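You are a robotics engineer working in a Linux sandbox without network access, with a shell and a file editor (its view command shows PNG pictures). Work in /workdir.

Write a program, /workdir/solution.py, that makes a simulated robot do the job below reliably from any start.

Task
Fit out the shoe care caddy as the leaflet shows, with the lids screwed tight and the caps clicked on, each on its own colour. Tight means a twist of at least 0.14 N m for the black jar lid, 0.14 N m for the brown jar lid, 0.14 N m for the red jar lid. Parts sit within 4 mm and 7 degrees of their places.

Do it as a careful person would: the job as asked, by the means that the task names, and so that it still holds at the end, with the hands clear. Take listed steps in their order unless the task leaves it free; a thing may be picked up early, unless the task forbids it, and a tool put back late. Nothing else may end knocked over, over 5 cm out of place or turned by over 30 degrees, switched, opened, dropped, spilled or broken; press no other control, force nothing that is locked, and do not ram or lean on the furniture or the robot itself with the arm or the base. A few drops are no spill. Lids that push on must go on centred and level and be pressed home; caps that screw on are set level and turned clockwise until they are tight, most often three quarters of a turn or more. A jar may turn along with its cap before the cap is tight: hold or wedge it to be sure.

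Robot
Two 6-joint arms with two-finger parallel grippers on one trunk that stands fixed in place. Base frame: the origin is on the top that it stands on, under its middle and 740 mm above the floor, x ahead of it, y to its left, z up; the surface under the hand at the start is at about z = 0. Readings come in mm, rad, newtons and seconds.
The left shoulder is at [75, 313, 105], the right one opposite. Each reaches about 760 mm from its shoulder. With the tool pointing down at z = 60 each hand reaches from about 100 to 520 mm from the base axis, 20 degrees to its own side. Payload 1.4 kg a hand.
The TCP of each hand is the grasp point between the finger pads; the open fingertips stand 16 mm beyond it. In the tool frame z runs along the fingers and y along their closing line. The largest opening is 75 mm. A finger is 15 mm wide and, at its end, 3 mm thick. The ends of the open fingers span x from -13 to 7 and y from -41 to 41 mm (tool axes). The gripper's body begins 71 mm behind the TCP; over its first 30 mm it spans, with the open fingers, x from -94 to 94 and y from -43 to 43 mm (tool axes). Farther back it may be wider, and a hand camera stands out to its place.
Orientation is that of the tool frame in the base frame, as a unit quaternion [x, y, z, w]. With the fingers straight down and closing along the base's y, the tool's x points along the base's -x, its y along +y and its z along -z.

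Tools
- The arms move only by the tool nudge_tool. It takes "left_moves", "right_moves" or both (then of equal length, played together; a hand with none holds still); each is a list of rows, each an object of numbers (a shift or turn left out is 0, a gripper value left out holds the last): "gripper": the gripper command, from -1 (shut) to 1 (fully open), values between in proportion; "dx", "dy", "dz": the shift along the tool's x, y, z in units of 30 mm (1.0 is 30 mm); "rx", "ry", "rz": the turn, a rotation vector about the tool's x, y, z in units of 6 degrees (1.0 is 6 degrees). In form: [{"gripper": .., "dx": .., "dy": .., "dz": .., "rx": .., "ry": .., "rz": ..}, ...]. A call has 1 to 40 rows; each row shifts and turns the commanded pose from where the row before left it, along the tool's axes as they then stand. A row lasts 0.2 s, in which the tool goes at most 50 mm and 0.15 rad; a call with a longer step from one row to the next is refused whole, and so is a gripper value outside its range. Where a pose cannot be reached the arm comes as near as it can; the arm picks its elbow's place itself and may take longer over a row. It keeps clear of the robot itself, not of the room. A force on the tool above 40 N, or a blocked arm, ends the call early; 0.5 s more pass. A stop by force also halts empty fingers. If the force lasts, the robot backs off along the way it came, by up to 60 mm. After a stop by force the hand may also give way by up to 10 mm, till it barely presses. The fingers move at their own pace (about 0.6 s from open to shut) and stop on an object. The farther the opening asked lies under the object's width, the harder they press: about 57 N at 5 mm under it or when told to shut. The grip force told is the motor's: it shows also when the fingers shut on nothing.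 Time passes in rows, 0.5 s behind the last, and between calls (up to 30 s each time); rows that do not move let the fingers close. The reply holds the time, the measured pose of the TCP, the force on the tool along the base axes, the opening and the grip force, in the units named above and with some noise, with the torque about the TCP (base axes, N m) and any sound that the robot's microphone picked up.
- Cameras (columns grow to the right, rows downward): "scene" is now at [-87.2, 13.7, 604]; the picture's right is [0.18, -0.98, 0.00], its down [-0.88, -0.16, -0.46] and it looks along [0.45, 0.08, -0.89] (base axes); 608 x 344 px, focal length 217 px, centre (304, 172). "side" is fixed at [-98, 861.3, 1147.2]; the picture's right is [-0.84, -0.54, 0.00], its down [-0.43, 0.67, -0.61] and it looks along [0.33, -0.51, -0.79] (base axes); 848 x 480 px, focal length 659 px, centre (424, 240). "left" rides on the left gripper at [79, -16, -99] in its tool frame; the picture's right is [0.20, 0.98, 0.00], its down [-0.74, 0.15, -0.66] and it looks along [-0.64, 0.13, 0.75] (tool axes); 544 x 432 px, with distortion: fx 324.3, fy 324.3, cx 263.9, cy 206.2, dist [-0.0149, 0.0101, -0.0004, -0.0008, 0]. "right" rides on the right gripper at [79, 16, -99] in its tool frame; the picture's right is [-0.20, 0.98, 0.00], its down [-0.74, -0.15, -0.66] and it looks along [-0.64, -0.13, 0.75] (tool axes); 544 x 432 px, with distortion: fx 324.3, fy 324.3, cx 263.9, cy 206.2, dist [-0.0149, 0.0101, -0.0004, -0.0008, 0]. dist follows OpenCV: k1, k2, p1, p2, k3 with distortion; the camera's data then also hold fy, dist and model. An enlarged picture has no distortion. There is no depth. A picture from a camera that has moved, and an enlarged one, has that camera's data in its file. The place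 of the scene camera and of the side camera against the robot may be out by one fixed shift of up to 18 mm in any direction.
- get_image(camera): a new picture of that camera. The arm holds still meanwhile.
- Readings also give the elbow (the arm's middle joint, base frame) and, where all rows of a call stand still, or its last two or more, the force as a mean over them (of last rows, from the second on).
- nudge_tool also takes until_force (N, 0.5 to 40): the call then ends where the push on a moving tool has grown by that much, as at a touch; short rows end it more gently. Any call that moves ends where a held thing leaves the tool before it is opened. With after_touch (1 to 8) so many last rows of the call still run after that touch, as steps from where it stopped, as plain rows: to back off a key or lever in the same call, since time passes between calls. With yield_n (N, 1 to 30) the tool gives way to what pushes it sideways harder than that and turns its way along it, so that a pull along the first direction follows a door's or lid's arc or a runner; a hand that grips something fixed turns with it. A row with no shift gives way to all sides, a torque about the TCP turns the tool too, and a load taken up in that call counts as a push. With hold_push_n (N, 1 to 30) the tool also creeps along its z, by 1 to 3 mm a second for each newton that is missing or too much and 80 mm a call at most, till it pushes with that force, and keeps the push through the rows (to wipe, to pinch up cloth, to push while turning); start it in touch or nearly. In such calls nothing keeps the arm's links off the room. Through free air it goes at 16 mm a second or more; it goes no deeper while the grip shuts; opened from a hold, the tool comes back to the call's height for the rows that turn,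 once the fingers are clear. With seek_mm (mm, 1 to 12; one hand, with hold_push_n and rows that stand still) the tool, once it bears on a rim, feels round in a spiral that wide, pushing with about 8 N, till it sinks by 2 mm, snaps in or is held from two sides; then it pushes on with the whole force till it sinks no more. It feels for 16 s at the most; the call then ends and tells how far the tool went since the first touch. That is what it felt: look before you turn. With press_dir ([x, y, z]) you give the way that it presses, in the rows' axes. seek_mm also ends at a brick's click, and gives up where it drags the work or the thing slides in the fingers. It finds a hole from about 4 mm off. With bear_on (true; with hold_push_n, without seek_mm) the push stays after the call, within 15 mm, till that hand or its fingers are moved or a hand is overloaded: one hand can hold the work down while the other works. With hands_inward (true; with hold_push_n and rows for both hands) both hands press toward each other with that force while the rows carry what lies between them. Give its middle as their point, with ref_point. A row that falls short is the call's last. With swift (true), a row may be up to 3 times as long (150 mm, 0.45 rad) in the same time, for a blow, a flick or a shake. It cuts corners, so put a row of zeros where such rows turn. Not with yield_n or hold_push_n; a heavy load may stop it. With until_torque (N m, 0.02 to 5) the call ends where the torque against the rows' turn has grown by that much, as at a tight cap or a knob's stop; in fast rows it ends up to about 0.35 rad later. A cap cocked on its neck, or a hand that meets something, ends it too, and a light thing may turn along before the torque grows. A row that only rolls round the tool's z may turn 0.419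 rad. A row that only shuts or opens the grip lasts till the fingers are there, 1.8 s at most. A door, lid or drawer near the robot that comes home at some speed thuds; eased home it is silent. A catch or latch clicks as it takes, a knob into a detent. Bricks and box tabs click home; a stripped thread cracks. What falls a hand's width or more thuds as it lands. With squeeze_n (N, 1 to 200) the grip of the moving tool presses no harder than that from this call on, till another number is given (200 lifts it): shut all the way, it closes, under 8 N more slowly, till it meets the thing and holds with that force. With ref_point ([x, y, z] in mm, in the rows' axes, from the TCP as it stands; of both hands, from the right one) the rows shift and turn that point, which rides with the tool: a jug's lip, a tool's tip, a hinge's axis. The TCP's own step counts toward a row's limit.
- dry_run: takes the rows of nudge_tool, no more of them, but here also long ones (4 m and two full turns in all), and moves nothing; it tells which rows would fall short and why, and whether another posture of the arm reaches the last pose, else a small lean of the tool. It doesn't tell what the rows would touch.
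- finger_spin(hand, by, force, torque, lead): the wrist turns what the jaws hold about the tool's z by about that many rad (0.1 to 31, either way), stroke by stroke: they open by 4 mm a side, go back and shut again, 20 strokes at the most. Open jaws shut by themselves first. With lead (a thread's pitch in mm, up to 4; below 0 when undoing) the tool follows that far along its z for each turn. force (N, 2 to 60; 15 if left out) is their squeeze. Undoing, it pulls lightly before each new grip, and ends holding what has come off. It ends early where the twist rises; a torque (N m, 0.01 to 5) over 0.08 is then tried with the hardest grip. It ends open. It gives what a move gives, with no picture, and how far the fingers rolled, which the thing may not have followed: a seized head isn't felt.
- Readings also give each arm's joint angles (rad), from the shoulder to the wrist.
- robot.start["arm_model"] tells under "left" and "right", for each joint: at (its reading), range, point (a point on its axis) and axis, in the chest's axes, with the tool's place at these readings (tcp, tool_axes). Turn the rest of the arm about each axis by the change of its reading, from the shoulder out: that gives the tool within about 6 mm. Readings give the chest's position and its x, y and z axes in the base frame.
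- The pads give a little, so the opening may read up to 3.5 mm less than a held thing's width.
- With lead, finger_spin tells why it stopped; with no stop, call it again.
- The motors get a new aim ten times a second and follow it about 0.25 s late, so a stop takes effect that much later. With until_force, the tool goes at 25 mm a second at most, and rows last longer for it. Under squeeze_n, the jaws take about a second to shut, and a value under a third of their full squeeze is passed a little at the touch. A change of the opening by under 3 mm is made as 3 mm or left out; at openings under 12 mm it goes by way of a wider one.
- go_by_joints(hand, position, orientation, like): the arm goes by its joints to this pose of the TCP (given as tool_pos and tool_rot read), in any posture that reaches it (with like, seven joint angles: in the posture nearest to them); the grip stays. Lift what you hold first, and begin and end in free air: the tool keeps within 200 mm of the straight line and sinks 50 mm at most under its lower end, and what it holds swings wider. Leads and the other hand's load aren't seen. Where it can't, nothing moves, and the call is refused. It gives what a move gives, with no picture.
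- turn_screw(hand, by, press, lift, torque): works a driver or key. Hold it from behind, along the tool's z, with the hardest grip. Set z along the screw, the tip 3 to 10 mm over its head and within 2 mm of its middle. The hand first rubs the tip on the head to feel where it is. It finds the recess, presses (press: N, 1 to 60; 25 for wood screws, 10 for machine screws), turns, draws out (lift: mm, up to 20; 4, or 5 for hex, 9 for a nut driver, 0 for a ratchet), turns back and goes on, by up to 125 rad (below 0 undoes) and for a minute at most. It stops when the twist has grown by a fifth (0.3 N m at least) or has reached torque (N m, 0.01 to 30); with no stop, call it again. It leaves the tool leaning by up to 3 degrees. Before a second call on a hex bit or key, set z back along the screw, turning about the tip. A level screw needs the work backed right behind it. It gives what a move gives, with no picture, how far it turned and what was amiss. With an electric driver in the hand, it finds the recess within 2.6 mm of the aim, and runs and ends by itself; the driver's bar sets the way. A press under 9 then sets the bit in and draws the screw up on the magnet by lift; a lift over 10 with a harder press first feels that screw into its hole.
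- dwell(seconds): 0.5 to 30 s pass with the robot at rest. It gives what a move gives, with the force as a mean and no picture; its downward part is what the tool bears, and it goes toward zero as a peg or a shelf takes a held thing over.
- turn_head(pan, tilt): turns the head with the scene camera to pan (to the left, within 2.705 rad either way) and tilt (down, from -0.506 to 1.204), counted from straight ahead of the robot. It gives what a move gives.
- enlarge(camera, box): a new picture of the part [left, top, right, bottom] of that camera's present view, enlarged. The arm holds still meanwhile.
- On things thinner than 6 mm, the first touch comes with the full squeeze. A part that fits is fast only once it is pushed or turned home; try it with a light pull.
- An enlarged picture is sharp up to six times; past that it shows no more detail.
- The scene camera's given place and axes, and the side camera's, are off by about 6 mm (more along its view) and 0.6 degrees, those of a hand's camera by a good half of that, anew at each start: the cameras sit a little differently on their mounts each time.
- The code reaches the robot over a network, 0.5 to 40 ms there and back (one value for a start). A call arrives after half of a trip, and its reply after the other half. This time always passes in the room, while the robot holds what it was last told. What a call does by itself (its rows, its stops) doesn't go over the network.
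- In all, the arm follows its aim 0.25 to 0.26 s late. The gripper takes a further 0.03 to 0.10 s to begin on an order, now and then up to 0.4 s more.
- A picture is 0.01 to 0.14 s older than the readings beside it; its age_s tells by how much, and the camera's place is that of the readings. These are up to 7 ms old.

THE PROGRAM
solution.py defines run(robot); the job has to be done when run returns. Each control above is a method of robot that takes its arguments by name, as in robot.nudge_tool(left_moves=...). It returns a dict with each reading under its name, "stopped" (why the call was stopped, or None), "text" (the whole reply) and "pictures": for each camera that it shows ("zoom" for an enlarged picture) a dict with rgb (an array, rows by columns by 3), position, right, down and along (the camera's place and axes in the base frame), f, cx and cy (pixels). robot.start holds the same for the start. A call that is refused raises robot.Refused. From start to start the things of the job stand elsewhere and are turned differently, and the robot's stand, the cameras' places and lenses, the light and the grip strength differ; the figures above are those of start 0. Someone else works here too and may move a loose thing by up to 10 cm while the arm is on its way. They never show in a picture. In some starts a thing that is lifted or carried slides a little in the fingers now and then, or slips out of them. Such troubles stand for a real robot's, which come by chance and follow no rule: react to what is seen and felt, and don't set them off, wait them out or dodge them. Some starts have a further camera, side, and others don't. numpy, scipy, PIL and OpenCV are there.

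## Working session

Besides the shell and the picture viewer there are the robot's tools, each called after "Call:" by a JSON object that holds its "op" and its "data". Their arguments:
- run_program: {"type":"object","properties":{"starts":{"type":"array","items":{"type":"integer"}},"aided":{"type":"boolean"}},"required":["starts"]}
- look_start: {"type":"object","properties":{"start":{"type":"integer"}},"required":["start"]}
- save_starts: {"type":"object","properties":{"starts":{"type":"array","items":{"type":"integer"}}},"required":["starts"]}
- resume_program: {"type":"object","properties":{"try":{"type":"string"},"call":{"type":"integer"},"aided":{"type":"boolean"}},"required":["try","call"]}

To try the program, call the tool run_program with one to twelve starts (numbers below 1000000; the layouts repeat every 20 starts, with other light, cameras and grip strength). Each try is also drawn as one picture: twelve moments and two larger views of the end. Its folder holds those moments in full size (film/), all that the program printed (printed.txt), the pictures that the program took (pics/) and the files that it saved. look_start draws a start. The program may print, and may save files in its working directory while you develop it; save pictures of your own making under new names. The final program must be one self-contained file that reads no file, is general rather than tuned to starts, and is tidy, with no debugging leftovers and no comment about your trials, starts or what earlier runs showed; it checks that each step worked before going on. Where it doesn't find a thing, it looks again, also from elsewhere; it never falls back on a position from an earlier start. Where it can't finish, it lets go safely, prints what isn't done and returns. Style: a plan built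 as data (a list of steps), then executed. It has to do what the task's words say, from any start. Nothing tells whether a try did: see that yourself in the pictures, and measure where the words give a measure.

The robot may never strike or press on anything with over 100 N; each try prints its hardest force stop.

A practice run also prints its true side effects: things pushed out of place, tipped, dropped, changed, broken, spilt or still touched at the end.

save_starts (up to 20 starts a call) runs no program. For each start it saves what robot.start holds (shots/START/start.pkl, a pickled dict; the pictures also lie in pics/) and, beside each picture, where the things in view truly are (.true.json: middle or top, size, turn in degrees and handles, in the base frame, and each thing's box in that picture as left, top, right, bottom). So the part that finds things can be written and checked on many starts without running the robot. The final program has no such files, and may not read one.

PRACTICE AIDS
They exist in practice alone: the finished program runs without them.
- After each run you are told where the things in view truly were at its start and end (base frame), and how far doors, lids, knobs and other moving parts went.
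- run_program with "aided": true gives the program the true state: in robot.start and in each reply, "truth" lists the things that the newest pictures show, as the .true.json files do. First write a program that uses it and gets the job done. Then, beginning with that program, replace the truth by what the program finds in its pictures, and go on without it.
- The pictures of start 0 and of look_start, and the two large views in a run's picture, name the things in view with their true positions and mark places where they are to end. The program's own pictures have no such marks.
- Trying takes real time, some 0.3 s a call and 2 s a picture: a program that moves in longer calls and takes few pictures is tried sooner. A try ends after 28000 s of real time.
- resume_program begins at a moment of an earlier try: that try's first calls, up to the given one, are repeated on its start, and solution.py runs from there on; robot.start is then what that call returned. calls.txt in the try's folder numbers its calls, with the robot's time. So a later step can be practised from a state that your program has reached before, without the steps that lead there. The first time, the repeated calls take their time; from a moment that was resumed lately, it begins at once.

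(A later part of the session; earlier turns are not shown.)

```bash
cd /workdir/dev; cat job.py; cat hunt.py
```

```text
from handling import *
from contextlib import suppress
from itertools import takewhile

# --------------------------------------------------------------------- job

ATTEMPTS, PATIENCE = 7, 900  # the most attempts at one step of the plan, and the seconds after which none is begun


class Job(Handler):
    """Works through the plan, and starts a step afresh when something has gone wrong."""

    def way_on(self, part, aside):
        """The carry for a part that is held, after a change of hands if need be; at worst it is laid down."""
        for _ in range(3):
            leg = self.onward(part, part.parent, part.local, aside)
            if not leg:
                break
            if leg.target:
                return leg
            self.hand_over(part, leg)
        leg = self.leg_to(part, part.parent, part.local, self.lying_sites(part), -1.5)
        if not leg:
            raise Trouble(f"there is no place to put the {part.name}")
        return leg

    def carry(self, part, aside=False):
        """Move a part to its seat, or to a place on the way there."""
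        leg = None if isinstance(part.parent, Arm) else self.next_leg(part)
        if leg:
            self.take(part, leg)
        if not (leg and leg.target):
            leg = self.way_on(part, aside)
        self.bring(part, leg)
        if leg.base is None:
            self.set_down(leg)
        else:
            self.insert(part, leg)
        if part.step.action == "click" and leg.base:
            self.click(part, leg)
        self.release(part, leg)

    def relax(self, arm):
        """Ease off till the hand bears on nothing."""
        for _ in range(3):
            self.glide(arm, arm.frame)
            if np.linalg.norm(arm.force) < 6:
                break
            arm.aimed = forward(arm.hand, strained(arm.hand, arm.q, arm.frame[:3, 3], arm.force))

    def withdraw(self, arm):
        """Take a hand out of where it was at work, with what it holds."""
        if np.abs(arm.q - parking(arm)).max() < 0.2:
            return
        with suppress(Short):
            self.relax(arm)
        if arm.load and arm.load.fast:
            cap, arm.load = arm.load, None
            cap.put(shifted(cap.seat, -SNAP * UP), cap.spread(0.5, 0.5), self.things[cap.step.base])
        if not arm.load and 3 < arm.opening < 70 and arm.squeezing:
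            self.grip(arm, arm.opening + 2 * NARROW)
        try:
            self.park(arm)
        except Short:
            self.nudge(arm, [shifted(arm.reading, 30 * UP)])
            self.park(arm)
        except Trouble:
            load, back = arm.load and (arm.load, arm.load.local), arm.frame @ pose([0, 0, -35])
            if not load and awkwardness(arm, arm.joints_for(back)) < np.inf:
                self.glide(arm, back, pace=8)
            self.follow(arm, Planner(arm.load, []).ladder(arm, arm.q, arm.opening, load)[0][1:5], pace=10)
            self.park(arm)

    def review(self, part, closely):
        """See whether things are where they should be, and search for those that aren't."""
        self.wide_view()
        for name in (*NEEDED, "mat"):
            thing = self.things[name]
            if not (thing.known and self.confirm(self.head_view(apply(thing.frame, thing.shape.middle), 600), thing).good):
                log('lost', name)  # dev
                turns = [thing.frame[:3, :3] @ turn for turn in headings(range(-35, 36, 5))]
                self.find_furnishing(thing, thing.frame[:2, 3], 140, turns)
                log('found', name, thing.frame[:3, 3], truth_of(name))  # dev
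        free = not (part.fast or isinstance(part.parent, Arm))
        for other in dict.fromkeys([other for other in self.loose() if other.known] + [part] * free):
            if not (other.known and self.confirm(self.head_view(other.frame[:3, 3], 800), other).good):
                log('missing', other.name, truth_of(other.step.colour or other.name.split()[-1]))  # dev
                self.track_down(other, apply(other.frame, other.shape.middle))
                log('found', other.name, other.known, apply(other.frame, other.shape.middle), other.frame[2, :3])  # dev
            elif closely and other is part and part.parent is None:
                if not self.locate(part, apply(part.frame, part.shape.middle)):
                    self.track_down(part, apply(part.frame, part.shape.middle))

    def install(self, part):
        """Do one step of the plan."""
        base, deadline = self.things[part.step.base], self.clock + PATIENCE
        for attempt in takewhile(lambda _: self.clock < deadline, range(ATTEMPTS)):
            try:
                self.at_work = None
                if attempt or not part.known:
                    for arm in self.arms:
                        self.withdraw(arm)
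                    self.review(part, closely=attempt > 1)
                if not part.known:
                    raise Trouble(f"the {part.name} is not to be seen")
                if isinstance(part.parent, Arm) and attempt % 2 == 0:
                    self.carry(part, aside=True)
                for _ in range(4):
                    if part.parent is not base:
                        self.carry(part)
                if part.parent is not base:
                    raise Trouble(f"the {part.name} doesn't get to its seat")
                if part.step.action == "screw":
                    self.screw(part)
                part.done = True
                checkpoint(self, 'done ' + part.name)  # dev
                return
            except (Trouble, self.robot.Refused) as trouble:
                print(f"{part.name}: {trouble}")
                part.shunned += [self.at_work] if self.at_work else []
                log('TROUBLE', part.name, trouble); checkpoint(self, 'trouble')  # dev
        raise Trouble(f"the {part.name} could not be fitted")

    def let_go(self, arm):
        """Put down what the hand holds: properly or, failing that, as it is on a free part of the table."""
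        try:
            self.carry(arm.load, aside=True)
        except (Trouble, self.robot.Refused):
            if arm.load:
                part = arm.load
                ways = [spot[:3, 3] - FOOT[arm.hand] for spot in self.spots(part)] or [np.array([300, 0, 0])]
                x, y, _ = min(ways, key=lambda way: abs(np.linalg.norm(way) - 350))
                self.go_alone(arm, poised(arm, np.arctan2(y, x), np.hypot(x, y), 200))
                self.glide(arm, shifted(arm.frame, -part.balls(part.frame)[:, 2].min() * UP), 5, until_force=8)
                arm.load = None
                self.grip(arm, arm.opening + 2 * WIDE)
                part.ride(None, part.spread(1, 1))

    def finish(self):
        """Leave the hands empty and clear of the work."""
        for arm in self.arms:
            try:
                if arm.load and not arm.load.fast:
                    self.let_go(arm)
                self.withdraw(arm)
            except (Trouble, self.robot.Refused) as trouble:
                print(trouble)


def run(robot):
    robot = Counted(robot)  # dev
    job = Job(robot)
    try:
        job.survey()
        checkpoint(job, 'survey')  # dev
        for step in PLAN:
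            job.install(job.things[step.name])
    except (Trouble, robot.Refused) as trouble:
        print(trouble)
        log('GAVE UP', trouble)  # dev
    job.finish()
    undone = [part.name for part in job.parts() if not part.done]
    print("Not done: " + ", ".join(undone) if undone else "The caddy is fitted out.")
from vision import *
from itertools import product
from scipy.cluster.vq import kmeans2

# ------------------------------------------------------------ fallen things
# A thing that has fallen may lean anywhere.  Many poses are tried against the colours of several views.


def traced(bodies, eye, rays):
    """As trace, for a whole picture of rays."""
    pieces = [trace(bodies, eye, some) for some in np.array_split(rays.reshape(-1, 3), 12)]
    depth, colour, _ = map(np.concatenate, zip(*pieces))
    return depth.reshape(rays.shape[:2]), colour.reshape(rays.shape)


class Clues:
    """What each pixel of a view says for or against a shape being there, in front of the known bodies."""

    def __init__(self, view, shape, bodies, point):
        scale = view.f / np.linalg.norm(point - view.frame[:3, 3])
        self.view, self.coarse = view.shrunk(max(scale / 1.2, 1)), view.shrunk(max(scale / 0.6, 1))
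        self.shape, self.bodies, self.eye, seen = shape, bodies, view.frame[:3, 3], self.coarse.soft
        grid = np.stack(np.meshgrid(*map(np.arange, self.coarse.size)), -1)
        self.depth, behind = traced(bodies, self.eye, self.coarse.rays(grid))
        usual = np.max([likeness(seen, np.roll(behind, shift, (0, 1))) for shift in product((-1, 0, 1), repeat=2)], 0)
        tones = [lit * top + (1 - lit) * side for top, side in shape.colours for lit in (0, 0.5, 1)]
        own = np.nan_to_num([likeness(seen, colour) for colour in tones], nan=0.3)
        self.odds = np.nan_to_num(np.log((own + 0.05) / (usual + 0.05))).astype(np.float32)

    def support(self, points, normals, tones):
        """How much the view speaks for each point of the shape's surface."""
        view, rays = self.coarse, self.eye - points
        reach, pixels = np.linalg.norm(rays, axis=-1), view.project(points)
        u, v = np.moveaxis(np.clip(pixels + 0.5, 0, view.size - 1).astype(int), -1, 0)
        facing = np.maximum(np.einsum("...i,...i->...", rays, normals) / reach, 0)
        return facing * self.odds[tones, v, u] * (view.inside(pixels, 1) & (reach < self.depth[v, u] + 5))

    def edges_at(self, frame):
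        return expected_edges(self.view, self.shape, frame, self.bodies)


class Hunt:
    """A search for a shape in any attitude, within some radius of a point on the table."""

    CELL = 3.0

    def __init__(self, shape, bodies, middle, radius):
        self.shape, self.random = shape, np.random.default_rng(0)
        self.middle, self.radius = np.array([*middle[:2], 0.0]), radius
        line = np.arange(-radius - shape.radius, radius + shape.radius, self.CELL)
        rays = unit(np.stack(np.meshgrid(line, line, [-FAR / 10], indexing="ij"), -1)[:, :, 0])
        self.heights = FAR / 10 + traced(bodies, self.middle + FAR / 10 * UP, rays)[0] * rays[..., 2]
        self.corner, hits = self.middle[:2] + line[0], []
        for eye in shape.middle + 9 * shape.radius * unit(self.random.standard_normal((80, 3))):
            rays = unit(shape.middle + shape.radius * self.random.uniform(-1, 1, (300, 3)) - eye)
            depth, normal, piece = shape.cast(eye, rays)
            hits.append(np.c_[eye + rays * depth[:, None] - shape.middle, 8 * normal, 4 * piece][depth < FAR])
        hits = np.vstack(hits)
        patches, members = kmeans2(hits, hits[::len(hits) // 140], iter=4)
        self.points, self.normals, self.pieces = patches[:, :3], patches[:, 3:6] / 8, np.rint(patches[:, 6] / 4).astype(int)
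        self.areas = 4 * np.bincount(members, minlength=len(patches)) / len(hits)

    def airspace(self, points):
        """How far points are over what lies under them."""
        cells = np.clip((points[..., :2] - self.corner) / self.CELL + 0.5, 0, len(self.heights) - 1).astype(int)
        return points[..., 2] - self.heights[cells[..., 0], cells[..., 1]]

    def scores(self, clues, places, axes):
        points, normals = places[:, None] + self.points @ axes.transpose(0, 2, 1), self.normals @ axes.transpose(0, 2, 1)
        tones = 3 * self.pieces + np.rint(2 * np.clip(normals[..., 2], 0, 1)).astype(int)
        air = self.airspace(points)
        toll = 0.1 * np.clip(-air - 3, 0, 12).mean(1) + 0.02 * np.maximum(air.min(1) - 6, 0)
        return np.mean([clue.support(points, normals, tones) for clue in clues], 0) @ self.areas - toll

    def proposals(self, clue, flat, count):
        """Poses over the pixels that look most like the shape, turned anyhow or in one of the flat ways."""
        view, random = clue.coarse, self.random
        pixels = np.stack(np.meshgrid(*map(np.arange, view.size)), -1).reshape(-1, 2)
        near = np.linalg.norm(view.on_level(pixels, 20) - self.middle, axis=1) < self.radius
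        weights = np.maximum(cv2.GaussianBlur(clue.odds.max(0), (0, 0), 2.5).ravel(), 0) ** 3 * near + 1e-9
        pixels = pixels[random.choice(len(pixels), count, p=weights / weights.sum())]
        axes = Rotation.from_quat(random.standard_normal((count, 4))).as_matrix()
        axes[::2] = np.array(flat)[random.integers(len(flat), size=len(axes[::2]))]
        points = self.points @ axes.transpose(0, 2, 1)
        places = view.on_level(pixels, random.uniform(5, 60, (count, 1)))
        places -= 0.7 * points[np.arange(count), random.integers(len(self.points), size=count)]
        return places - np.percentile(self.airspace(places[:, None] + points), 4, axis=1)[:, None] * UP, axes

    def best(self, clues, flat):
        """The poses that the views speak for most, with their scores, the best first."""
        drawn = [self.proposals(clue, flat, 1500) for clue in clues * (6 // len(clues))]
        scores = np.concatenate([self.scores(clues, *some) for some in drawn])
        places, axes = map(np.concatenate, zip(*drawn))
        levers = np.sqrt(np.mean(np.sum(self.points ** 2, 1, keepdims=True) - self.points ** 2, 0))
        for step, count in zip(np.geomspace(10, 0.8, 24), np.geomspace(400, 24, 24)):
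            keep = np.argsort(-scores)[:int(count)]
            scores, places, axes = scores[keep], places[keep], axes[keep]
            for _ in range(12):
                moves = step * self.random.standard_normal((len(keep), 6)) * (self.random.random((len(keep), 6)) < 0.6)
                trial = places + moves[:, :3], axes @ Rotation.from_rotvec(moves[:, 3:] / levers).as_matrix()
                new = self.scores(clues, *trial)
                better = new > scores
                scores[better], places[better], axes[better] = new[better], trial[0][better], trial[1][better]
        return [(scores[k], pose(places[k], axes[k]) @ pose(-self.shape.middle)) for k in np.argsort(-scores)]
```

```bash
cd /workdir/dev; cat handling.py
```

```text
from survey import *

# ---------------------------------------------------------------- handling

SNAP = 1.6  # how far a cap goes down as it clicks
TIGHT = 0.14  # N m
THREAD, RUN = deg(450), 3.7  # how far a lid turns on its thread, and how far it goes down


class Handler(Survey):
    """Takes parts and brings them to where they go, under the eyes of the cameras."""

    # ---- planning

    def spots(self, part):
        """Free places on the table where a part can be stood for a new grasp, the handiest first."""
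        places = np.array([(x, y, 20.0) for x in range(150, 500, 25) for y in range(-400, 250, 25)])
        room = np.full(len(places), 70.0)
        for shape, frame in [*self.bodies(part, self.things["mat"], *self.arms), (STAND, np.eye(4))]:
            for z in (4, 20, 45):
                room = np.minimum(room, shape.distance(apply(inv(frame), places * [1, 1, 0] + z * UP)))
        reach = np.array([np.linalg.norm((places - foot)[:, :2], axis=1) for foot in FOOT.values()])
        costs = np.abs(reach - 340).max(0) - 3 * room
        found, (level, margin) = [], self.terrain(places)
        for k in np.argsort(costs):
            if room[k] > part.kind.width / 2 + (30 if level[k] else 18) and margin[k] > part.kind.width / 2 + 3:
                rest = pose([*places[k, :2], level[k]])
                found += [rest] if all(gap(rest, other)[0] > 70 for other in found) else []
        return found[:7]

    def seat_site(self, part):
        base = self.things[part.step.base]
        return Site(base, base.frame @ part.seat, part.kind.depth + 14, NARROW, 30 if part.kind is CAP else 15)

    def standing_sites(self, part):
        if part.step.racked:
            rack = self.things["rack"]
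            return [Site(rack, rack.frame @ pose([*part.step.racked, MAT_TOP]), part.kind.depth + 14, WIDE)]
        return [Site(None, rest, 15, WIDE) for rest in self.spots(part)]

    def lying_sites(self, part):
        """Places on the table for a part to lie, those first from where it can be stood up."""
        bodies, planner = self.bodies(part, *self.arms), self.planner(part)
        rests = [part.resting(spot[:2, 3], turn, spot[2, 3]) for spot in self.spots(part)[:3] for turn in LYING[::3]]
        sites = [Site(None, rest, 15, WIDE) for rest in rests if np.ptp(self.terrain(apply(rest, part.skin))[0]) == 0
                 and clearances(part.balls(shifted(rest, 12 * UP)), bodies).min() > 10]
        goals, poor = self.standing_sites(part)[:2], []
        for site in sites:
            if any(planner.leg(self.arms, site, goal, 25) for goal in goals):
                yield site
            else:
                poor.append(site)
        yield from poor

    def planner(self, part, room=2.0, fallen=False):
        return Planner(part, self.bodies(part, *self.arms), room, fallen)

    def next_leg(self, part):
        """The carry to make now: to the part's seat, or to a place from where that is easier."""
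        goal, standing = self.seat_site(part), self.standing_sites(part)
        for room in (2.0, -1.0):
            planner = self.planner(part, room)
            start = Site(part.parent, part.frame, planner.rise(), WIDE)
            legs = planner.journey(self.arms, start, goal, [])
            if not legs or legs[0].cost > 16 and not part.parent:
                legs = planner.journey(self.arms, start, goal, standing, legs[0].cost - 10 if legs else np.inf) or legs
            if legs:
                leg = legs[0]
                leg.seat = leg.target.tool @ inv(leg.source.tool) @ part.frame
                leg.seat = leg.seat if leg.base is None else inv(leg.base.frame) @ leg.seat
                log('leg', part.name, leg.arm.hand, 'to', leg.base and leg.base.name, 'costs', [round(l.cost, 1) for l in legs], 'hold', inv(leg.hold)[:3, 3], inv(leg.hold)[:3, 2])  # dev
                return leg
        return self.rescue(part)

    def rescue(self, part):
        """A grasp for a part that lies awkwardly: any from which there is a way on, best without laying it down."""
        for room, margin in ((0.0, WIDE), (-1.0, NARROW), (-3.0, 2.5)):
            planner = self.planner(part, room, fallen=True)
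            legs = planner.pickups(self.arms, Site(part.parent, part.frame, planner.rise(), margin))
            log('rescue', part.name, room, [(l.arm.hand, round(l.cost, 1), apply(inv(l.hold), PAD).round(), inv(l.hold)[:3, 2]) for l in legs[:3]], len(legs))  # dev
            if legs:
                return next((leg for leg in legs[:6] + legs[6:30:4]
                             if leg.cost < legs[0].cost + 8 and self.onward(part, leg.arm, leg.hold)), legs[0])
        raise Trouble(f"the {part.name} can't be reached")

    def leg_to(self, part, arm, hold, sites, room):
        """The carry in this hold to the first of the sites where that can end, or None."""
        planner = self.planner(part, room)
        for site in sites:
            stance = planner.stance(arm, hold, site)
            if stance:
                seat = stance.rest if site.base is None else inv(site.base.frame) @ stance.rest
                return Leg(arm, hold, None, stance, stance.cost, site.base, seat)
        return None

    def onward(self, part, arm, hold, aside=False):
        """The next leg for a part in this hold: to its seat (not with aside), to where it can stand,
        or into the other hand; or None."""
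        sites = [self.seat_site(part)] * (not aside) + self.standing_sites(part)
        for room in (2.0, -1.0) * part.pinch(hold).usual:
            leg = self.leg_to(part, arm, hold, sites, room)
            if leg:
                return leg
        taker, = (other for other in self.arms if other is not arm)
        planner, choices = self.planner(part), []
        for cost, other in holds(part, False):
            stances = ((10 * (site is not sites[0]), planner.stance(taker, other, site)) for site in sites[:4])
            choices.append((cost + next((toll + stance.cost for toll, stance in stances if stance), 40), other))
        return planner.meeting(arm, hold, taker, choices)

    # ---- taking and bringing

    def reach(self, part, leg):
        """Put the open fingers round a part."""
        arm, source, held = leg.arm, leg.source, isinstance(part.parent, Arm)
        grasp, back = inv(source.rest if held else part.frame) @ source.tool, inv(source.tool) @ source.back
        self.at_work = arm, source.tool
        ground = part.parent or self.ground_near(part.frame[:2, 3])
        things = [ground, part] if held or not ground.parent else [ground.parent, ground, part]
        near = [other for other in self.loose() if other.known and 0 < gap(other.frame, part.frame)[0] < 130]
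        (self.travel if held else self.go_alone)(arm, arm.joints_for(source.back), min(source.opening, 75))
        for thing, fit in zip(things + near, self.look(arm, *things, *near)):
            unseen = fit.count > 80 and fit.share < 0.3
            if not fit.good and (thing is part and not isinstance(ground, (Part, Arm)) or thing in (part, *near) and unseen):
                raise Trouble(f"the {thing.name} is not where it was")
        if gap(arm.frame, part.frame @ grasp @ back)[0] > 2.5:
            self.glide(arm, part.frame @ grasp @ back)
        self.glide(arm, part.frame @ grasp, pace=8)
        fit = self.look(arm, *things)[-1]
        if fit.count > 30 and fit.share < 0.3:
            raise Trouble(f"the {part.name} is not between the fingers")
        grasp = grasp @ pose([0, 0, 2.5 * part.pinch(leg.hold).shallow])
        if gap(arm.frame, part.frame @ grasp)[0] > 1.5:
            self.glide(arm, part.frame @ grasp)

    def shut(self, arm, part):
        self.grip(arm, 0, squeeze_n=200)
        if not part.fills(arm):
            raise Trouble(f"the fingers missed the {part.name}")

    def take(self, part, leg):
        arm, source = leg.arm, leg.source
        self.reach(part, leg)
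        self.shut(arm, part)
        self.clasp(arm, part)
        self.glide(arm, shifted(arm.frame, source.lifted[:3, 3] - source.tool[:3, 3]), pace=6)
        self.look(arm, part)

    def clasp(self, arm, part):
        """The fingers have shut on a part, which centres it between them."""
        local = inv(arm.frame) @ part.frame
        pinch = local @ part.pinch(local).frame
        axis, across = (pinch[:3, 2], [1, 0, 1]) if part.kind.round else (pinch[:3, 1], [0, 1, 0])
        turn = pose(PAD) @ pose(rotation=expm(np.cross(axis, unit(axis * across)))) @ pose(-PAD)
        local = shifted(turn @ local, [0, -(turn @ pinch)[1, 3], 0])
        pads = adjoint(inv(local) @ pose(PAD))
        part.put(local, pads @ spread_of([1, 0.3, 1], [0.8, 1.5, 0.8]) @ pads.T + spread_of(0.01, 0.001), arm)
        arm.load, part.guesses = part, [(0.0, np.eye(4))]

    def hand_over(self, part, leg):
        """Pass a part to the other hand in the air."""
        giver, span, away = part.parent, part.pinch(part.local).width, stand_off(part, part.local)
        tool = leg.source.rest @ inv(part.local)
        log('meeting', part.name, 'cost %.1f' % leg.cost, tool[:3, 3], tool[:3, 2], 'taker', leg.source.tool[:3, 2], apply(inv(leg.hold), PAD), inv(leg.hold)[:3, 2])  # dev
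        self.at_work = giver, tool
        self.go_alone(giver, giver.joints_for(tool))
        self.look(giver, part)
        self.confirm(self.head_view(apply(part.frame, part.shape.middle), 600), part)
        self.reach(part, leg)
        self.shut(leg.arm, part)
        giver.load = None
        self.clasp(leg.arm, part)
        self.grip(giver, span + 2 * WIDE)
        self.glide(giver, giver.frame @ away)
        self.park(giver)
        self.look(leg.arm, part)

    def seat_of(self, leg):
        return leg.seat if leg.base is None else leg.base.frame @ leg.seat

    def over(self, leg, height, turn=0.0):
        """The tool's pose that holds the part this far over its seat, and turned so far clockwise."""
        hold = leg.arm.load.local if leg.arm.load else leg.hold
        return shifted(self.seat_of(leg), height * UP + leg.shift) @ pose(rotation=rot("z", -turn)) @ inv(hold)

    def height(self, leg):
        return leg.arm.load.frame[2, 3] - self.seat_of(leg)[2, 3]

    def astray(self, leg):
        """Whether the part has been pushed well off the line into its seat."""
        offset = leg.arm.load.frame - self.over(leg, 0) @ leg.arm.load.local
        return np.linalg.norm(offset[:2, 3]) > 7

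    def approach(self, leg):
        """Joint angles that lead down to just over the seat."""
        arm, part = leg.arm, leg.arm.load
        q = inverse(arm.hand, self.aim(arm, self.over(leg, part.kind.depth + 10)))
        return Planner(part, self.bodies(arm, part)).ladder(arm, q, arm.opening, (part, part.local))[0][3::-1]

    def check_hold(self, part, leg, views):
        """See how the part sits in the fingers, and that the hand still has room to set it down so."""
        self.swung(part, views)
        if part.local[:3, 2] @ leg.hold[:3, 2] < np.cos(deg(6)):
            tool, opening = self.over(leg, 0), part.pinch(part.local).width + 2 * NARROW
            if (awkwardness(leg.arm, leg.arm.joints_for(tool)) == np.inf
                    or self.planner(part, -1.0).crowding(leg.arm, tool, opening) == np.inf):
                raise Trouble(f"the {part.name} has swung in the fingers")

    def bring(self, part, leg):
        """Carry the part to its seat, and have a look from well above."""
        self.at_work = leg.arm, leg.target.tool
        self.travel(leg.arm, self.approach(leg)[0])
        part.loosen(self.doubt(part) / 30)
        view, things = self.hand_view(leg.arm), self.surroundings(leg)
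        ground, held, *_ = self.examine(view, things)
        if leg.base and ground.count > 100 and not ground.good:
            raise Trouble(f"the {things[0].name} is not where it was")
        if held.share < 0.6:
            self.check_hold(part, leg, [view, self.head_view(part.frame[:3, 3], 900)])
        self.follow(leg.arm, self.approach(leg)[-3:], pace=15)

    def surroundings(self, leg):
        if isinstance(leg.base, Part):
            return [self.things["caddy"], leg.arm.load, leg.base]
        return [leg.base or self.ground_near(leg.seat[:2, 3]), leg.arm.load]

    def line_up(self, part, leg):
        """Set the part right over its seat, as the hand's camera and the head see it."""
        things = self.surroundings(leg)
        for _ in range(3):
            views = [self.hand_view(leg.arm), self.head_view(part.frame[:3, 3], 1000 if part.kind.round else 800)]
            fits = [self.examine(views[0], things), [self.confirm(views[1], thing) for thing in things]]
            if not any(ground.good for ground, *_ in fits):
                raise Trouble(f"the {things[0].name} is not where it was")
            self.check_hold(part, leg, views if min(seen[1].share for seen in fits) < 0.7 else [])
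            log('rel', twist_of(self.seat_of(leg), part.frame) * [1, 1, 1, 57, 57, 57], 'sd', np.sqrt(np.diag(self.belief.relative(leg.base or self.head, part)[2]))[:3])  # dev
            far = self.astray(leg)
            self.glide(leg.arm, self.over(leg, part.kind.depth + (8 if far else 3)), pace=4)
            if not far:
                break

    def lower(self, leg, height, pace=2.5, **options):
        self.glide(leg.arm, self.over(leg, height), pace, touch=True, **options)
        log('lower', round(height, 1), twist_of(self.seat_of(leg), leg.arm.load.frame) * [1, 1, 1, 57, 57, 57])  # dev
        return self.height(leg)

    def caught(self, part):
        """The end of a held plate that bears on something: 1 or -1 along its x, 0 for neither."""
        moment = part.parent.moment @ part.frame[:3, 1]
        return -np.sign(moment) if part.kind in (DIVIDER, PANEL) and abs(moment) > 0.19 else 0

    def sink(self, part, leg):
        """Lower the part bit by bit; False if it comes to bear before it is home."""
        top = min(self.height(leg), part.kind.depth) - 6
        for height in np.linspace(top, -3, int(top / 10) + 2):
            if (self.lower(leg, height) > max(height + 5, 2.5) or self.astray(leg) or height > 30 and self.caught(part)
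                    or height > 20 and part.kind is DAUBER and leg.arm.force[2] > 7):
                return False
        return True

    def probe(self, part, leg):
        """Try a long thin part a little to either side, the way it swings in the fingers; True if it has gone in."""
        for offset in (3.5, -3.5, 7, -7):
            self.lower(leg, part.kind.depth + 3)
            leg.shift = offset * unit(np.cross(leg.arm.frame[:3, 1], UP))
            self.lower(leg, part.kind.depth + 2)
            if self.sink(part, leg):
                return True
            if self.astray(leg):
                break
        return False

    def feel(self, part, leg):
        """Feel round for the opening from its rim; True if the part has dropped in."""
        arm, before = leg.arm, self.height(leg)
        self.nudge(arm, [arm.aimed] * 2, hold_push_n=8, seek_mm=6, press_dir=(-arm.frame[2, :3]).tolist())
        if self.height(leg) > before - 3:
            return False
        local = inv(leg.base.frame) @ part.frame
        self.belief.absorb(leg.base, part, pose([*leg.seat[:2, 3], local[2, 3]], local[:3, :3]),
                           np.diag([2.0, 2.0, 0, 0, 0, 0]), with_prior=False)
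        return True

    def insert(self, part, leg):
        for attempt in range(5):
            self.line_up(part, leg)
            home = self.sink(part, leg)
            if not home and self.caught(part):
                leg.shift -= 1.4 * self.caught(part) * part.frame[:3, 0]
            elif not home and not self.astray(leg) and part.kind is DAUBER:
                home = attempt % 2 == 1 and self.probe(part, leg)
            elif not home and not self.astray(leg) and (part.kind.round or attempt):
                home = self.feel(part, leg) and self.sink(part, leg)
            if home:
                self.lower(leg, 0)
                return
            self.glide(leg.arm, self.over(leg, part.kind.depth + 8), pace=4)
            leg.shift = np.multiply(leg.shift, part.kind is not DAUBER)
            part.loosen(self.doubt(part) / 30)
        raise Trouble(f"the {part.name} doesn't go in")

    def set_down(self, leg):
        """Lower the part till it stands on the table."""
        self.lower(leg, 4, pace=6)
        for height in (0, -3, -6):
            self.lower(leg, height)
            if leg.arm.force[2] > 3:
                break
        self.lower(leg, self.height(leg) + 0.5)

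    def bear(self, leg, *strain, pace=20):
        """Go over to another turn, push and correction of the push."""
        def place(share):
            turn, force, correction = (a + share * (b - a) for a, b in zip(leg.strain, strain))
            tool = self.over(leg, 0, turn)
            q, push = inverse(arm.hand, self.aim(arm, tool)), bearing(tool, force) + correction
            return forward(arm.hand, strained(arm.hand, q, self.seat_of(leg)[:3, 3], push))

        arm = leg.arm
        try:
            stopped = self.nudge(arm, eased(place, pace), touch=True)["stopped"]
        except Short as short:
            leg.strain = tuple(a + short.share * (b - a) for a, b in zip(leg.strain, strain))
            raise
        leg.strain = strain
        if stopped:
            raise Trouble(f"the {arm.hand} hand was stopped as it pushed: {stopped}")

    def press(self, leg, force):
        """Bear on the seat till the readings show about this force."""
        turn, _, correction = leg.strain
        way = bearing(self.over(leg, 0, turn), 1.0)
        self.bear(leg, turn, min(force, 24), correction)
        for _ in range(5):
            missing = force * way - leg.arm.force
            if np.linalg.norm(missing) < 3:
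                break
            step = 0.8 * missing * min(1, 10 / np.linalg.norm(missing))
            self.bear(leg, turn, force, leg.strain[2] + step - (force - leg.strain[1]) * way)

    def click(self, cap, leg):
        """Push a cap on, harder and harder, till it is heard to snap."""
        for force in range(14, 48, 5):
            if cap.fast or np.linalg.norm(leg.arm.force) > 32:
                break
            self.bear(leg, 0.0, force, 0.0)
        self.bear(leg, 0.0, 0.0, 0.0)
        if not cap.fast:
            raise Trouble(f"the {cap.name} doesn't click")
        leg.seat[2, 3] -= SNAP

    def release(self, part, leg):
        arm, arm.load = leg.arm, None
        self.grip(arm, max(part.pinch(part.local).width + 2 * NARROW, 13))
        part.put(leg.seat, part.spread([0.5, 0.5, 0.3], 0.5), leg.base)
        self.things["caddy"].loosen(spread_of([2, 2, 0], [0, 0, 1]))
        self.glide(arm, arm.frame @ inv(leg.target.tool) @ leg.target.back, pace=8)
        self.verify(part, arm, leg.seat)

    def verify(self, part, arm, seat):
        """See from the hand and from the head that a part sits where it was put."""
        ground, fits = self.ground_near(part.frame[:2, 3]), []
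        for view in (self.hand_view(arm), self.head_view(part.frame[:3, 3], 900)):
            self.confirm(view, ground)
            sure = part.fast or any(fit.good and fit.share > 0.7 for fit in fits)
            fits.append((self.sight if sure else self.confirm)(view, part))
        shift, turn = gap(seat, part.local)
        log('seated', part.name, twist_of(seat, part.local) * [1, 1, 1, 57, 57, 57], [(round(f.share, 2), f.count) for f in fits], truth_of(part.step.colour or part.name.split()[-1]))  # dev
        unseen = max(fit.share for fit in fits) < 0.33 and sum(fit.count for fit in fits) > 60
        if unseen or part.parent and (shift > 4 or turn > deg(7)):
            if not part.fast:
                part.ride(None, part.spread(1, 1))
            raise Trouble(f"the {part.name} is not as it was put")

    # ---- screwing

    def turning_leg(self, lid, room=2.0):
        """The grasp to turn a lid by."""
        planner, legs = self.planner(lid, room), []
        site = replace(self.seat_site(lid), rise=5, push=45)
        site.rest = shifted(site.rest, -RUN * min(lid.turned / THREAD, 1) * UP)
        for tilt in range(-20, 51, 5):
            hold = inv(pose([0, 0, 10.5 if room > 1 else 12.5], tool_axes(0, deg(tilt))) @ pose(-PAD))
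            for arm in self.arms:
                stance = planner.turning_stance(arm, hold, site)
                if stance:
                    legs.append(Leg(arm, hold, stance, stance, stance.cost + ((tilt - 15) / 22) ** 2, lid.parent,
                                    inv(lid.parent.frame) @ stance.rest))
        if not legs and room > -1:
            return self.turning_leg(lid, room - 1.5)
        if not legs:
            raise Trouble(f"there is no room to turn the {lid.name}")
        return min(legs, key=lambda leg: leg.cost)

    def stroke(self, lid, leg, force):
        """Grip the lid, turn it under a push, let go and turn back; gives the twist reached."""
        arm = leg.arm
        self.shut(arm, lid)
        self.press(leg, force)
        try:
            self.bear(leg, leg.target.sweep, *leg.strain[1:], pace=25)
        except Short:
            leg.target.sweep = leg.strain[0] - deg(6)
        turn = leg.strain[0]
        twist = arm.moment[2] + np.cross(arm.frame[:3, 3] - self.seat_of(leg)[:3, 3], arm.force)[2] / 1000
        lid.turned, lid.fast = lid.turned + turn, True
        self.bear(leg, turn, 0.0, 0.0)
        self.grip(arm, LID.width + 2 * NARROW)
        self.bear(leg, 0.0, 0.0, 0.0, pace=40)
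        return twist

    def screw(self, lid):
        """Run the lid down under a light push.  Then tighten it under a hard one, which keeps the jar from turning."""
        leg, caddy, proofs = self.turning_leg(lid), self.things["caddy"], 0
        log('turning', leg.arm.hand, 'cost %.1f' % leg.cost, 'sweep %.0f' % np.degrees(leg.target.sweep), inv(leg.hold)[:3, 2])  # dev
        self.reach(lid, leg)
        limit = max(lid.turned, THREAD) + THREAD
        while proofs < 2 or lid.turned < THREAD + deg(70):
            if lid.turned > limit or leg.target.sweep < deg(15):
                raise Trouble(f"the {lid.name} doesn't get tight")
            beyond = lid.turned + leg.target.sweep - THREAD
            twist = self.stroke(lid, leg, np.interp(beyond, deg([-130, -50, 100, 250]), [10, 28, 30, 33]))
            proofs += lid.turned > THREAD and twist > 1.1 * TIGHT
            leg.seat[2, 3] = lid.seat[2, 3] - RUN * min(lid.turned / THREAD, 1)
            lid.put(leg.seat.copy(), lid.spread([0.5, 0.5, 0.8], 0.5), leg.base)
            caddy.loosen(spread_of([1, 1, 0], [0, 0, 0.3]))
            fit = self.look(leg.arm, caddy, lid)[0]
            if fit.count > 100 and not fit.good:
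                raise Trouble("the caddy has moved")
            log('stroke %.0f' % np.degrees(lid.turned), 'twist %.2f' % twist, 'F', leg.strain, lid.local[:3, 3], truth_of(lid.step.colour))  # dev
        self.glide(leg.arm, leg.arm.frame @ inv(leg.target.tool) @ leg.target.back, pace=8)
        lid.put(shifted(leg.seat, RUN / 2 * UP), lid.spread([0.4, 0.4, 2.5], 1), leg.base)
        self.verify(lid, leg.arm, leg.seat)
```

```bash
cd /workdir/dev; cat rig.py; ls /workdir/runs | tail -12
```

```text
from planning import *
import re
from devlog import *  # dev

# --------------------------------------------------------------------- rig


class Trouble(Exception):
    """A step did not go as expected."""


class Short(Trouble):
    """An arm could go only a share of its way."""

    def __init__(self, arm, share):
        super().__init__(f"the {arm.hand} arm fell short of its aim")
        self.share = share


def rows_between(poses):
    """The rows of nudge_tool that lead from each pose to the next."""
    twists = [twist_of(a, b) / np.repeat([30.0, deg(6)], 3) for a, b in zip(poses, poses[1:])]
    return [dict(zip(("dx", "dy", "dz", "rx", "ry", "rz"), map(float, twist))) for twist in twists]


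def eased(place, pace):
    """Poses along place(0..1) that start and stop gently, at most pace mm apart."""
    probes = [place(share) for share in np.linspace(0, 1, 7)]
    length = 6 * max(max(d, 330 * a) for d, a in map(gap, probes, probes[1:])) / pace
    count = int(np.ceil(length + min(2.0, 0.5 * length) + 1e-6))
    speeds = np.minimum(np.minimum(np.arange(count), np.arange(count)[::-1]) + 1, 3)
    return [place(share) for share in np.cumsum(speeds) / speeds.sum()]


class Rig:
    """The robot with its cameras, and what is known of the things around it."""

    def __init__(self, robot):
        self.robot, self.belief, self.things = robot, Belief(), {}
        self.arms = [Arm(self.belief, hand) for hand in SIDE]
        self.head = Node(self.belief, np.eye(4), np.zeros((6, 6)))
        self.wide, self.clock = None, 0.0
        self.at_work = None  # the arm and the pose of its tool in the present move
        for arm in self.arms:
            arm.read(robot.start)
            arm.aimed = arm.reading

    def call(self, control, **arguments):
        reply = getattr(self.robot, control)(**arguments)
        self.clock, heard = reply["clock"], reply["text"].partition("heard:")[2].partition("\n")[0]
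        for arm in self.arms:
            arm.read(reply)
            if "snap" in heard and arm.load and arm.load.kind is CAP:
                arm.load.fast = True
        log_call(self, control, arguments, reply)  # dev
        return reply

    # ---- moving

    def nudge(self, arm, poses, grip=None, touch=False, **options):
        """One call that leads the arm's reading through these poses; grip is an opening in mm.
        In touch with something, the arm is meant to lag behind its aim."""
        if poses and np.max(np.divide(gap(arm.aimed, poses[0]), [48, 0.145])) > 1:
            poses = [*eased(lambda share: blend(arm.aimed, poses[0], share), 45), *poses[1:]]
        rows = rows_between([arm.aimed, *poses]) or [{}]
        if grip is not None:
            rows[0]["gripper"] = float(np.clip(grip / 37.5 - 1, -1, 1))
        reply = self.call("nudge_tool", **{arm.hand + "_moves": rows}, **options)
        log_spring(arm, [] if reply["stopped"] else poses)  # dev
        short = re.search(r"out of reach, [^:]*: row (?:\d+, )*(\d+)", reply["text"])
        if reply["stopped"] or "hold_push_n" in options:
            arm.aimed = arm.reading
        elif short and poses:
            arm.aimed = poses[int(short[1]) - 1]
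            raise Short(arm, int(short[1]) / len(poses))
        elif poses:
            scatter = 0.3 + max(np.multiply(gap(arm.aimed, poses[-1]), [1, 300])) / 150
            arm.aimed = blend(poses[-1], arm.reading, 0.0 if touch else min(scatter, 1.0))
        for holder in self.arms:
            if holder.load and not holder.load.fills(holder):
                part, holder.load = holder.load, None
                part.put(part.frame, part.spread(10, 10))
                part.known = False
                raise Trouble(f"the {part.name} slipped out of the fingers")
        return reply

    def follow(self, arm, stations, grip=None, pace=40.0):
        """Pass through these joint angles in free air."""
        poses = []
        for a, b in zip([arm.q, *stations], stations):
            poses += eased(lambda share: forward(arm.hand, a + share * (b - a)), pace)
        for first in range(0, len(poses), 36):
            stopped = self.nudge(arm, poses[first:first + 36], grip)["stopped"]
            if stopped:
                raise Trouble(f"the {arm.hand} arm was stopped on its way: {stopped}")

    def aim(self, arm, tool):
        """What the arm reads when its tool truly has this pose."""
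        q = arm.joints_for(tool)
        if slack(q) < -0.02:
            raise Trouble(f"the {arm.hand} arm can't reach there")
        return forward(arm.hand, q)

    def glide(self, arm, tool, pace=12.0, grip=None, **options):
        """Take the tool along a straight line to a pose."""
        start = arm.frame @ inv(arm.reading) @ arm.aimed
        poses = eased(lambda share: self.aim(arm, blend(start, tool, share)), max(pace, gap(start, tool)[0] / 30))
        return self.nudge(arm, poses, grip, **options)

    def grip(self, arm, opening, **options):
        return self.nudge(arm, [], opening, **options)

    # ---- looking

    def bodies(self, *without):
        """The shapes and poses of all that is known, but for the given things and arms."""
        found = [(thing.shape, thing.frame) for thing in self.things.values() if thing.placed and thing not in without]
        for arm in self.arms:
            found += [] if arm in without else arm.bodies(arm.q, arm.opening)
        return found

    def riders(self, thing):
        """The parts that have been fitted to a thing."""
        return [other for other in self.things.values() if other.done and other.parent is thing]

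    def view_of(self, camera, picture):
        view = View(picture, camera.frame)
        view.camera = camera
        balance(view, self.bodies())
        log_view(self, view, picture)  # dev
        return view

    def hand_view(self, arm):
        return self.view_of(arm.camera, self.robot.get_image(camera=arm.hand)["pictures"][arm.hand])

    def wide_view(self):
        self.wide = self.view_of(self.head, self.robot.get_image(camera="scene")["pictures"]["scene"])
        return self.wide

    def head_view(self, point, focal):
        """An enlarged view from the head around a point in the room."""
        self.wide.frame = self.head.frame
        half = self.wide.size / 2 * self.wide.f / focal
        middle = np.clip(self.wide.project(point), half, self.wide.size - half)
        reply = self.robot.enlarge(camera="scene", box=[*map(float, middle - half), *map(float, middle + half)])
        return self.view_of(self.head, reply["pictures"]["zoom"])

    def fit(self, view, thing, doubt=0.0, within=FAR):
        """Fit a thing in a view, starting from the belief with some more doubt, or within so many mm of it."""
        view.frame, frame, riders = view.camera.frame, thing.frame, self.riders(thing)
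        spread, others = self.belief.relative(view.camera, thing)[2] + doubt, self.bodies(thing, *riders)
        spread = np.linalg.inv(np.linalg.inv(spread) + np.linalg.inv(spread_of(within, FAR)))

        def edges_at(place):
            return outline(view, thing.shape, place, others, [(rider.shape, rider.local) for rider in riders])

        points, tangents = edges_at(frame)[:2]
        if len(points) < 8:
            return Fit(frame, np.zeros((6, 6)))
        scale = view.f * np.mean(1 / np.linalg.norm(apply(frame, points) - view.frame[:3, 3], axis=1))
        if scale > 1.2 * thing.finest:
            view, scale = view.shrunk(scale / thing.finest), thing.finest
        jacobian = edge_geometry(view, frame, points, tangents)[2]
        blur = np.sqrt(np.mean(np.sum(jacobian @ spread * jacobian, 1)))
        fit = align([(view, edges_at)], frame, frame, spread, (5, 3, 2, 2)) if blur < 3.5 else Fit(frame, np.zeros((6, 6)))
        if fit.merit < (0.75 if blur < 2.5 else 0.85) and blur > 1.0:
            searched = search(view, edges_at, frame, spread)
            fit = searched if searched.merit > fit.merit + 0.02 and searched.hits > fit.hits else fit
        fit.good = fit.merit > 0.5 and fit.count >= min(15 + 4 * blur, 150)
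        # Neighbouring edges share their errors, so many count little more than a few.
        fit.trust = min(40 / max(fit.count, 40) * 0.5 / (0.25 + (0.25 * scale) ** 2), 1.0)
        log_fit(self, view, thing, fit, blur, spread)  # dev
        return fit

    def accept(self, view, thing, fit):
        """Correct the belief by a fit."""
        self.belief.absorb(view.camera, thing, inv(view.camera.frame) @ fit.frame, fit.information, fit.trust)

    def sight(self, view, thing, doubt=None):
        """Look for a thing where it should be, and take in what is seen."""
        fit = self.fit(view, thing, 0.0 if doubt is None else doubt)
        if fit.good:
            if doubt is not None:
                thing.loosen(doubt)
            self.accept(view, thing, fit)
        return fit
m14_
m15_
m17_
m18_
m1_
m2_
m3_
m4_
m5_
m7_
m8_
m9_
```

```bash
cd /workdir/dev; cat lg; ls /workdir/runs | grep 049; grep -n "TROUBLE\|missing\|hunt\|weigh\|located\|found\|spot" /workdir/runs/049_start72/log.txt | sed -n 1,400p | awk -F: '$1>300' | cut -c1-260 | head -70
```

```text
#!/bin/bash
# lg run "from-regex" "to-regex" "keep-regex" [lines] [width]
f=/workdir/runs/$1/log.txt; a=$(grep -n "$2" $f | head -1 | cut -d: -f1); b=$(grep -n "$3" $f | tail -1 | cut -d: -f1)
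sed -n ${a},${b}p $f | sed -E 's/ +/ /g; s/\[ /[/g; s/ \]/]/g; s/ cpu=[0-9]+ wall=[0-9]+//; s/ nudge//; s/ ff=[0-9.]+//; s/ t=[0-9.]+//; s/np.float64//g; s/array//g; s/ chi [0-9.]+//; s/ M=\[[^]]*\]//' | grep -E "$4" | cut -c1-${6:-140} | head -${5:-60}
049_start69
049_start70
049_start72
049_start76
049_start77
049_start78
049_start81
049_start93
508:TROUBLE handle panel the handle panel slipped out of the fingers
540:missing handle panel [392.0, 333.0, 66.0] y-90 t0
543:   hunt handle panel [(np.float64(0.99), array([425., 362.,  48.]), array([-0.  , -0.74,  0.68])), (np.float64(0.96), array([410., 335.,  71.]), array([-0.14, -0.67,  0.73])), (np.float64(0.95), array([381., 300., 106.]), array([-0.48, -0.63,  0.6 ])), (np
555:   hunt handle panel [(np.float64(0.69), array([425., 359.,  52.]), array([ 0.02, -0.73,  0.68])), (np.float64(0.66), array([633., 516.,  51.]), array([-0.44, -0.76, -0.48])), (np.float64(0.66), array([412., 346.,  62.]), array([-0.  , -0.43,  0.9 ])), (np
556:   weigh handle panel 0.27 [429.62 360.51  49.05] [ 0.01 -0.69  0.73] [(0.41, 265), (0.36, 221), (0.3, 194)]
557:   weigh handle panel 0.1 [633.62 517.61  51.83] [-0.41 -0.78 -0.48] [(0.18, 140), (0.14, 230), (0.17, 207)]
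558:   weigh handle panel 0.34 [413.97 346.04  60.81] [-0.01 -0.41  0.91] [(0.4, 361), (0.37, 320), (0.35, 217)]
559:   weigh handle panel 0.25 [426.94 320.93  52.22] [-0.01  0.64  0.76] [(0.38, 250), (0.31, 245), (0.33, 199)]
560:   weigh handle panel 0.1 [619.42 492.37  61.  ] [-0.42 -0.83 -0.36] [(0.19, 148), (0.11, 249), (0.19, 213)]
561:   located handle panel flat True 0.34
562:found handle panel True [413.97 346.04  62.94] [-0.   -0.34  0.94]
570:TROUBLE handle panel the handle panel is not where it was
584:missing handle panel [398.0, 384.0, 66.0] y-90 t6
587:   hunt handle panel [(np.float64(1.19), array([562., 599., 132.]), array([0.03, 0.8 , 0.6 ])), (np.float64(1.15), array([684., 417.,  22.]), array([-0.16,  0.89, -0.42])), (np.float64(1.15), array([660., 415.,  43.]), array([-0.33,  0.88, -0.34])), (np.fl
597:   hunt handle panel [(np.float64(1.76), array([733., 480.,  49.]), array([-0.15, -0.76,  0.63])), (np.float64(1.76), array([743., 457.,  45.]), array([-0.1 , -0.76,  0.65])), (np.float64(1.75), array([732., 456.,  49.]), array([-0.08, -0.76,  0.65])), (np
598:   weigh handle panel 0.08 [728.64 481.28  44.59] [-0.19 -0.7   0.69] [(0.16, 279), (0.1, 245), (0.16, 180)]
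599:   weigh handle panel 0.12 [743.48 457.18  43.5 ] [-0.11 -0.7   0.7 ] [(0.31, 283), (0.21, 268), (0.01, 165)]
600:   weigh handle panel 0.11 [730.91 455.    45.25] [-0.1  -0.7   0.71] [(0.26, 292), (0.16, 260), (0.1, 166)]
601:   weigh handle panel 0.08 [746.42 499.2   35.62] [-0.09 -0.68  0.72] [(0.15, 261), (0.17, 218), (0.09, 155)]
602:   weigh handle panel 0.0 [763.71 503.36  33.16] [ 0.03 -0.74  0.67] [(0.0, 236), (0.01, 211), (0.0, 152)]
607:   hunt handle panel [(np.float64(1.85), array([751., 567.,  44.]), array([-0.1 , -0.76,  0.65])), (np.float64(1.84), array([761., 584.,  40.]), array([-0.07, -0.76,  0.65])), (np.float64(1.83), array([736., 516.,  50.]), array([-0.11, -0.76,  0.64])), (np
608:   weigh handle panel 0.07 [749.41 565.44  41.94] [-0.12 -0.69  0.71] [(0.12, 284), (0.14, 234)]
609:   weigh handle panel 0.03 [761.99 582.21  41.82] [-0.06 -0.76  0.64] [(0.1, 316), (0.01, 272)]
610:   weigh handle panel 0.14 [734.41 514.78  48.26] [-0.11 -0.74  0.66] [(0.37, 307), (0.14, 259)]
611:   weigh handle panel 0.09 [720.96 515.12  57.1 ] [-0.25 -0.71  0.66] [(0.25, 292), (0.06, 243)]
612:   weigh handle panel 0.04 [755.71 478.79  37.8 ] [-0.   -0.74  0.67] [(0.09, 314), (0.06, 265)]
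616:   hunt handle panel [(np.float64(1.69), array([ 500., -597.,  100.]), array([-0.32, -0.77,  0.54])), (np.float64(1.69), array([ 485., -597.,   99.]), array([-0.34, -0.83,  0.43])), (np.float64(1.59), array([ 560., -628.,   69.]), array([0.31, 0.77, 0.56])
619:   hunt handle panel [(np.float64(0.35), array([ 273., -572.,   79.]), array([ 0.3 ,  0.91, -0.28])), (np.float64(0.25), array([  89., -139.,   54.]), array([ 0.16, -0.75,  0.65])), (np.float64(0.24), array([  84., -132.,   67.]), array([ 0.21, -0.73,  0.6
622:   hunt handle panel [(np.float64(0.63), array([406., 386.,  61.]), array([-0.05,  0.48,  0.88])), (np.float64(0.57), array([427., 363.,  47.]), array([0.19, 0.71, 0.68])), (np.float64(0.57), array([389., 358.,  69.]), array([0.08, 0.09, 0.99])), (np.float
625:   hunt handle panel [(np.float64(0.13), array([ 85., 161.,  49.]), array([0.11, 0.7 , 0.7 ])), (np.float64(0.13), array([ 60., 130.,  98.]), array([-0.68, -0.72,  0.13])), (np.float64(0.13), array([ 74., 131.,  48.]), array([-0.09,  0.72,  0.69])), (np.fl
628:   hunt handle panel [(np.float64(1.24), array([520., 647., 129.]), array([-0. , -0.8,  0.6])), (np.float64(1.15), array([536., 670., 131.]), array([ 0.08, -0.84,  0.54])), (np.float64(1.04), array([504., 621., 122.]), array([-0.19,  0.81, -0.56])), (np.fl
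631:   hunt handle panel [(np.float64(0.86), array([385., 377.,  66.]), array([-0.19,  0.07,  0.98])), (np.float64(0.85), array([376., 379.,  72.]), array([-0.1 ,  0.15,  0.98])), (np.float64(0.83), array([395., 358.,  94.]), array([-0.5 , -0.71,  0.49])), (np
638:   hunt handle panel [(np.float64(1.9), array([ 564., -705.,   40.]), array([-0.07, -0.76,  0.65])), (np.float64(1.89), array([ 562., -691.,   40.]), array([-0.07, -0.76,  0.65])), (np.float64(1.87), array([ 578., -711.,   36.]), array([-0.05, -0.79,  0.61
639:   weigh handle panel 0.02 [ 563.81 -704.34   39.56] [-0.09 -0.73  0.68] [(0.04, 246), (0.04, 192), (0.03, 184)]
640:   weigh handle panel 0.03 [ 560.72 -690.22   36.62] [-0.05 -0.72  0.69] [(0.02, 262), (0.07, 216), (0.05, 179)]
641:   weigh handle panel 0.02 [ 580.26 -709.43   37.79] [-0.03 -0.8   0.6 ] [(0.02, 274), (0.06, 219), (0.0, 202)]
642:   weigh handle panel 0.01 [ 561.48 -734.02   35.5 ] [ 0.1  -0.73  0.67] [(0.01, 242), (0.0, 159), (0.06, 179)]
643:   weigh handle panel 0.01 [ 548.16 -701.74   39.41] [ 0.05 -0.72  0.69] [(0.01, 254), (0.01, 201), (0.05, 179)]
651:   hunt handle panel [(np.float64(1.91), array([ 627., -704.,   36.]), array([-0.02, -0.76,  0.65])), (np.float64(1.9), array([ 598., -728.,   31.]), array([ 0.01, -0.76,  0.65])), (np.float64(1.89), array([ 618., -730.,   32.]), array([ 0.01, -0.76,  0.65
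652:   weigh handle panel 0.02 [ 627.29 -703.36   36.75] [-0.   -0.75  0.66] [(0.02, 284), (0.04, 266), (0.05, 154)]
653:   weigh handle panel 0.01 [ 598.99 -725.3    32.24] [ 0.16 -0.73  0.67] [(0.0, 221), (0.02, 174), (0.04, 117)]
654:   weigh handle panel 0.0 [ 618.26 -729.83   32.47] [ 0.03 -0.75  0.66] [(0.0, 218), (0.01, 176), (0.02, 103)]
655:   weigh handle panel 0.04 [ 583.48 -670.77   32.85] [ 0.05 -0.82 -0.57] [(0.03, 281), (0.06, 260), (0.13, 169)]
656:   weigh handle panel 0.05 [ 653.26 -675.46   37.84] [ 0.04 -0.81  0.58] [(0.06, 291), (0.1, 263), (0.09, 163)]
667:   hunt handle panel [(np.float64(1.72), array([743., 570.,  39.]), array([-0.06, -0.76,  0.65])), (np.float64(1.71), array([734., 543.,  42.]), array([-0.08, -0.76,  0.65])), (np.float64(1.71), array([763., 599.,  34.]), array([ 0.  , -0.76,  0.65])), (np
668:   weigh handle panel 0.07 [743.91 573.89  40.49] [-0.03 -0.67  0.74] [(0.16, 238), (0.13, 236), (0.05, 181)]
669:   weigh handle panel 0.18 [731.45 542.58  38.26] [-0.02 -0.74  0.67] [(0.36, 297), (0.28, 264), (0.24, 221)]
670:   weigh handle panel 0.03 [763.29 599.06  36.07] [-0.03 -0.71  0.71] [(0.04, 178), (0.08, 214), (0.04, 159)]
671:   weigh handle panel 0.1 [735.41 555.44  31.42] [-0.1  -0.74  0.67] [(0.12, 227), (0.28, 235), (0.08, 168)]
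672:   weigh handle panel 0.12 [711.81 543.69  51.48] [-0.16 -0.61  0.78] [(0.19, 246), (0.26, 253), (0.16, 188)]
677:   spot handle panel 0.44 [565.37 373.52   0.04] [-0.    1.    0.01]
680:   spot handle panel 0.45 [565.67 404.68  -0.29] [0.   1.   0.01]
683:   spot handle panel 0.24 [534.27 378.61   6.49] [-0.01  1.   -0.  ]
686:   spot handle panel 0.34 [481.02 467.86   0.34] [ 0. -0.  1.]
689:   spot handle panel 0.44 [427.43 380.11  10.04] [-0.03 -0.24  0.97]
692:   spot handle panel 0.48 [472.71 405.72   0.51] [ 0. -0.  1.]
695:   spot handle panel 0.46 [472.82 429.75   0.26] [ 0. -0.  1.]
697:found handle panel True [507.77 404.17   2.93] [-0.  1.  0.]
726:TROUBLE handle panel the handle panel is not where it was
814:TROUBLE handle panel the rack is not to be seen
898:TROUBLE handle panel the rack is not to be seen
983:TROUBLE handle panel the rack is not to be seen
1067:TROUBLE handle panel the rack is not to be seen
```

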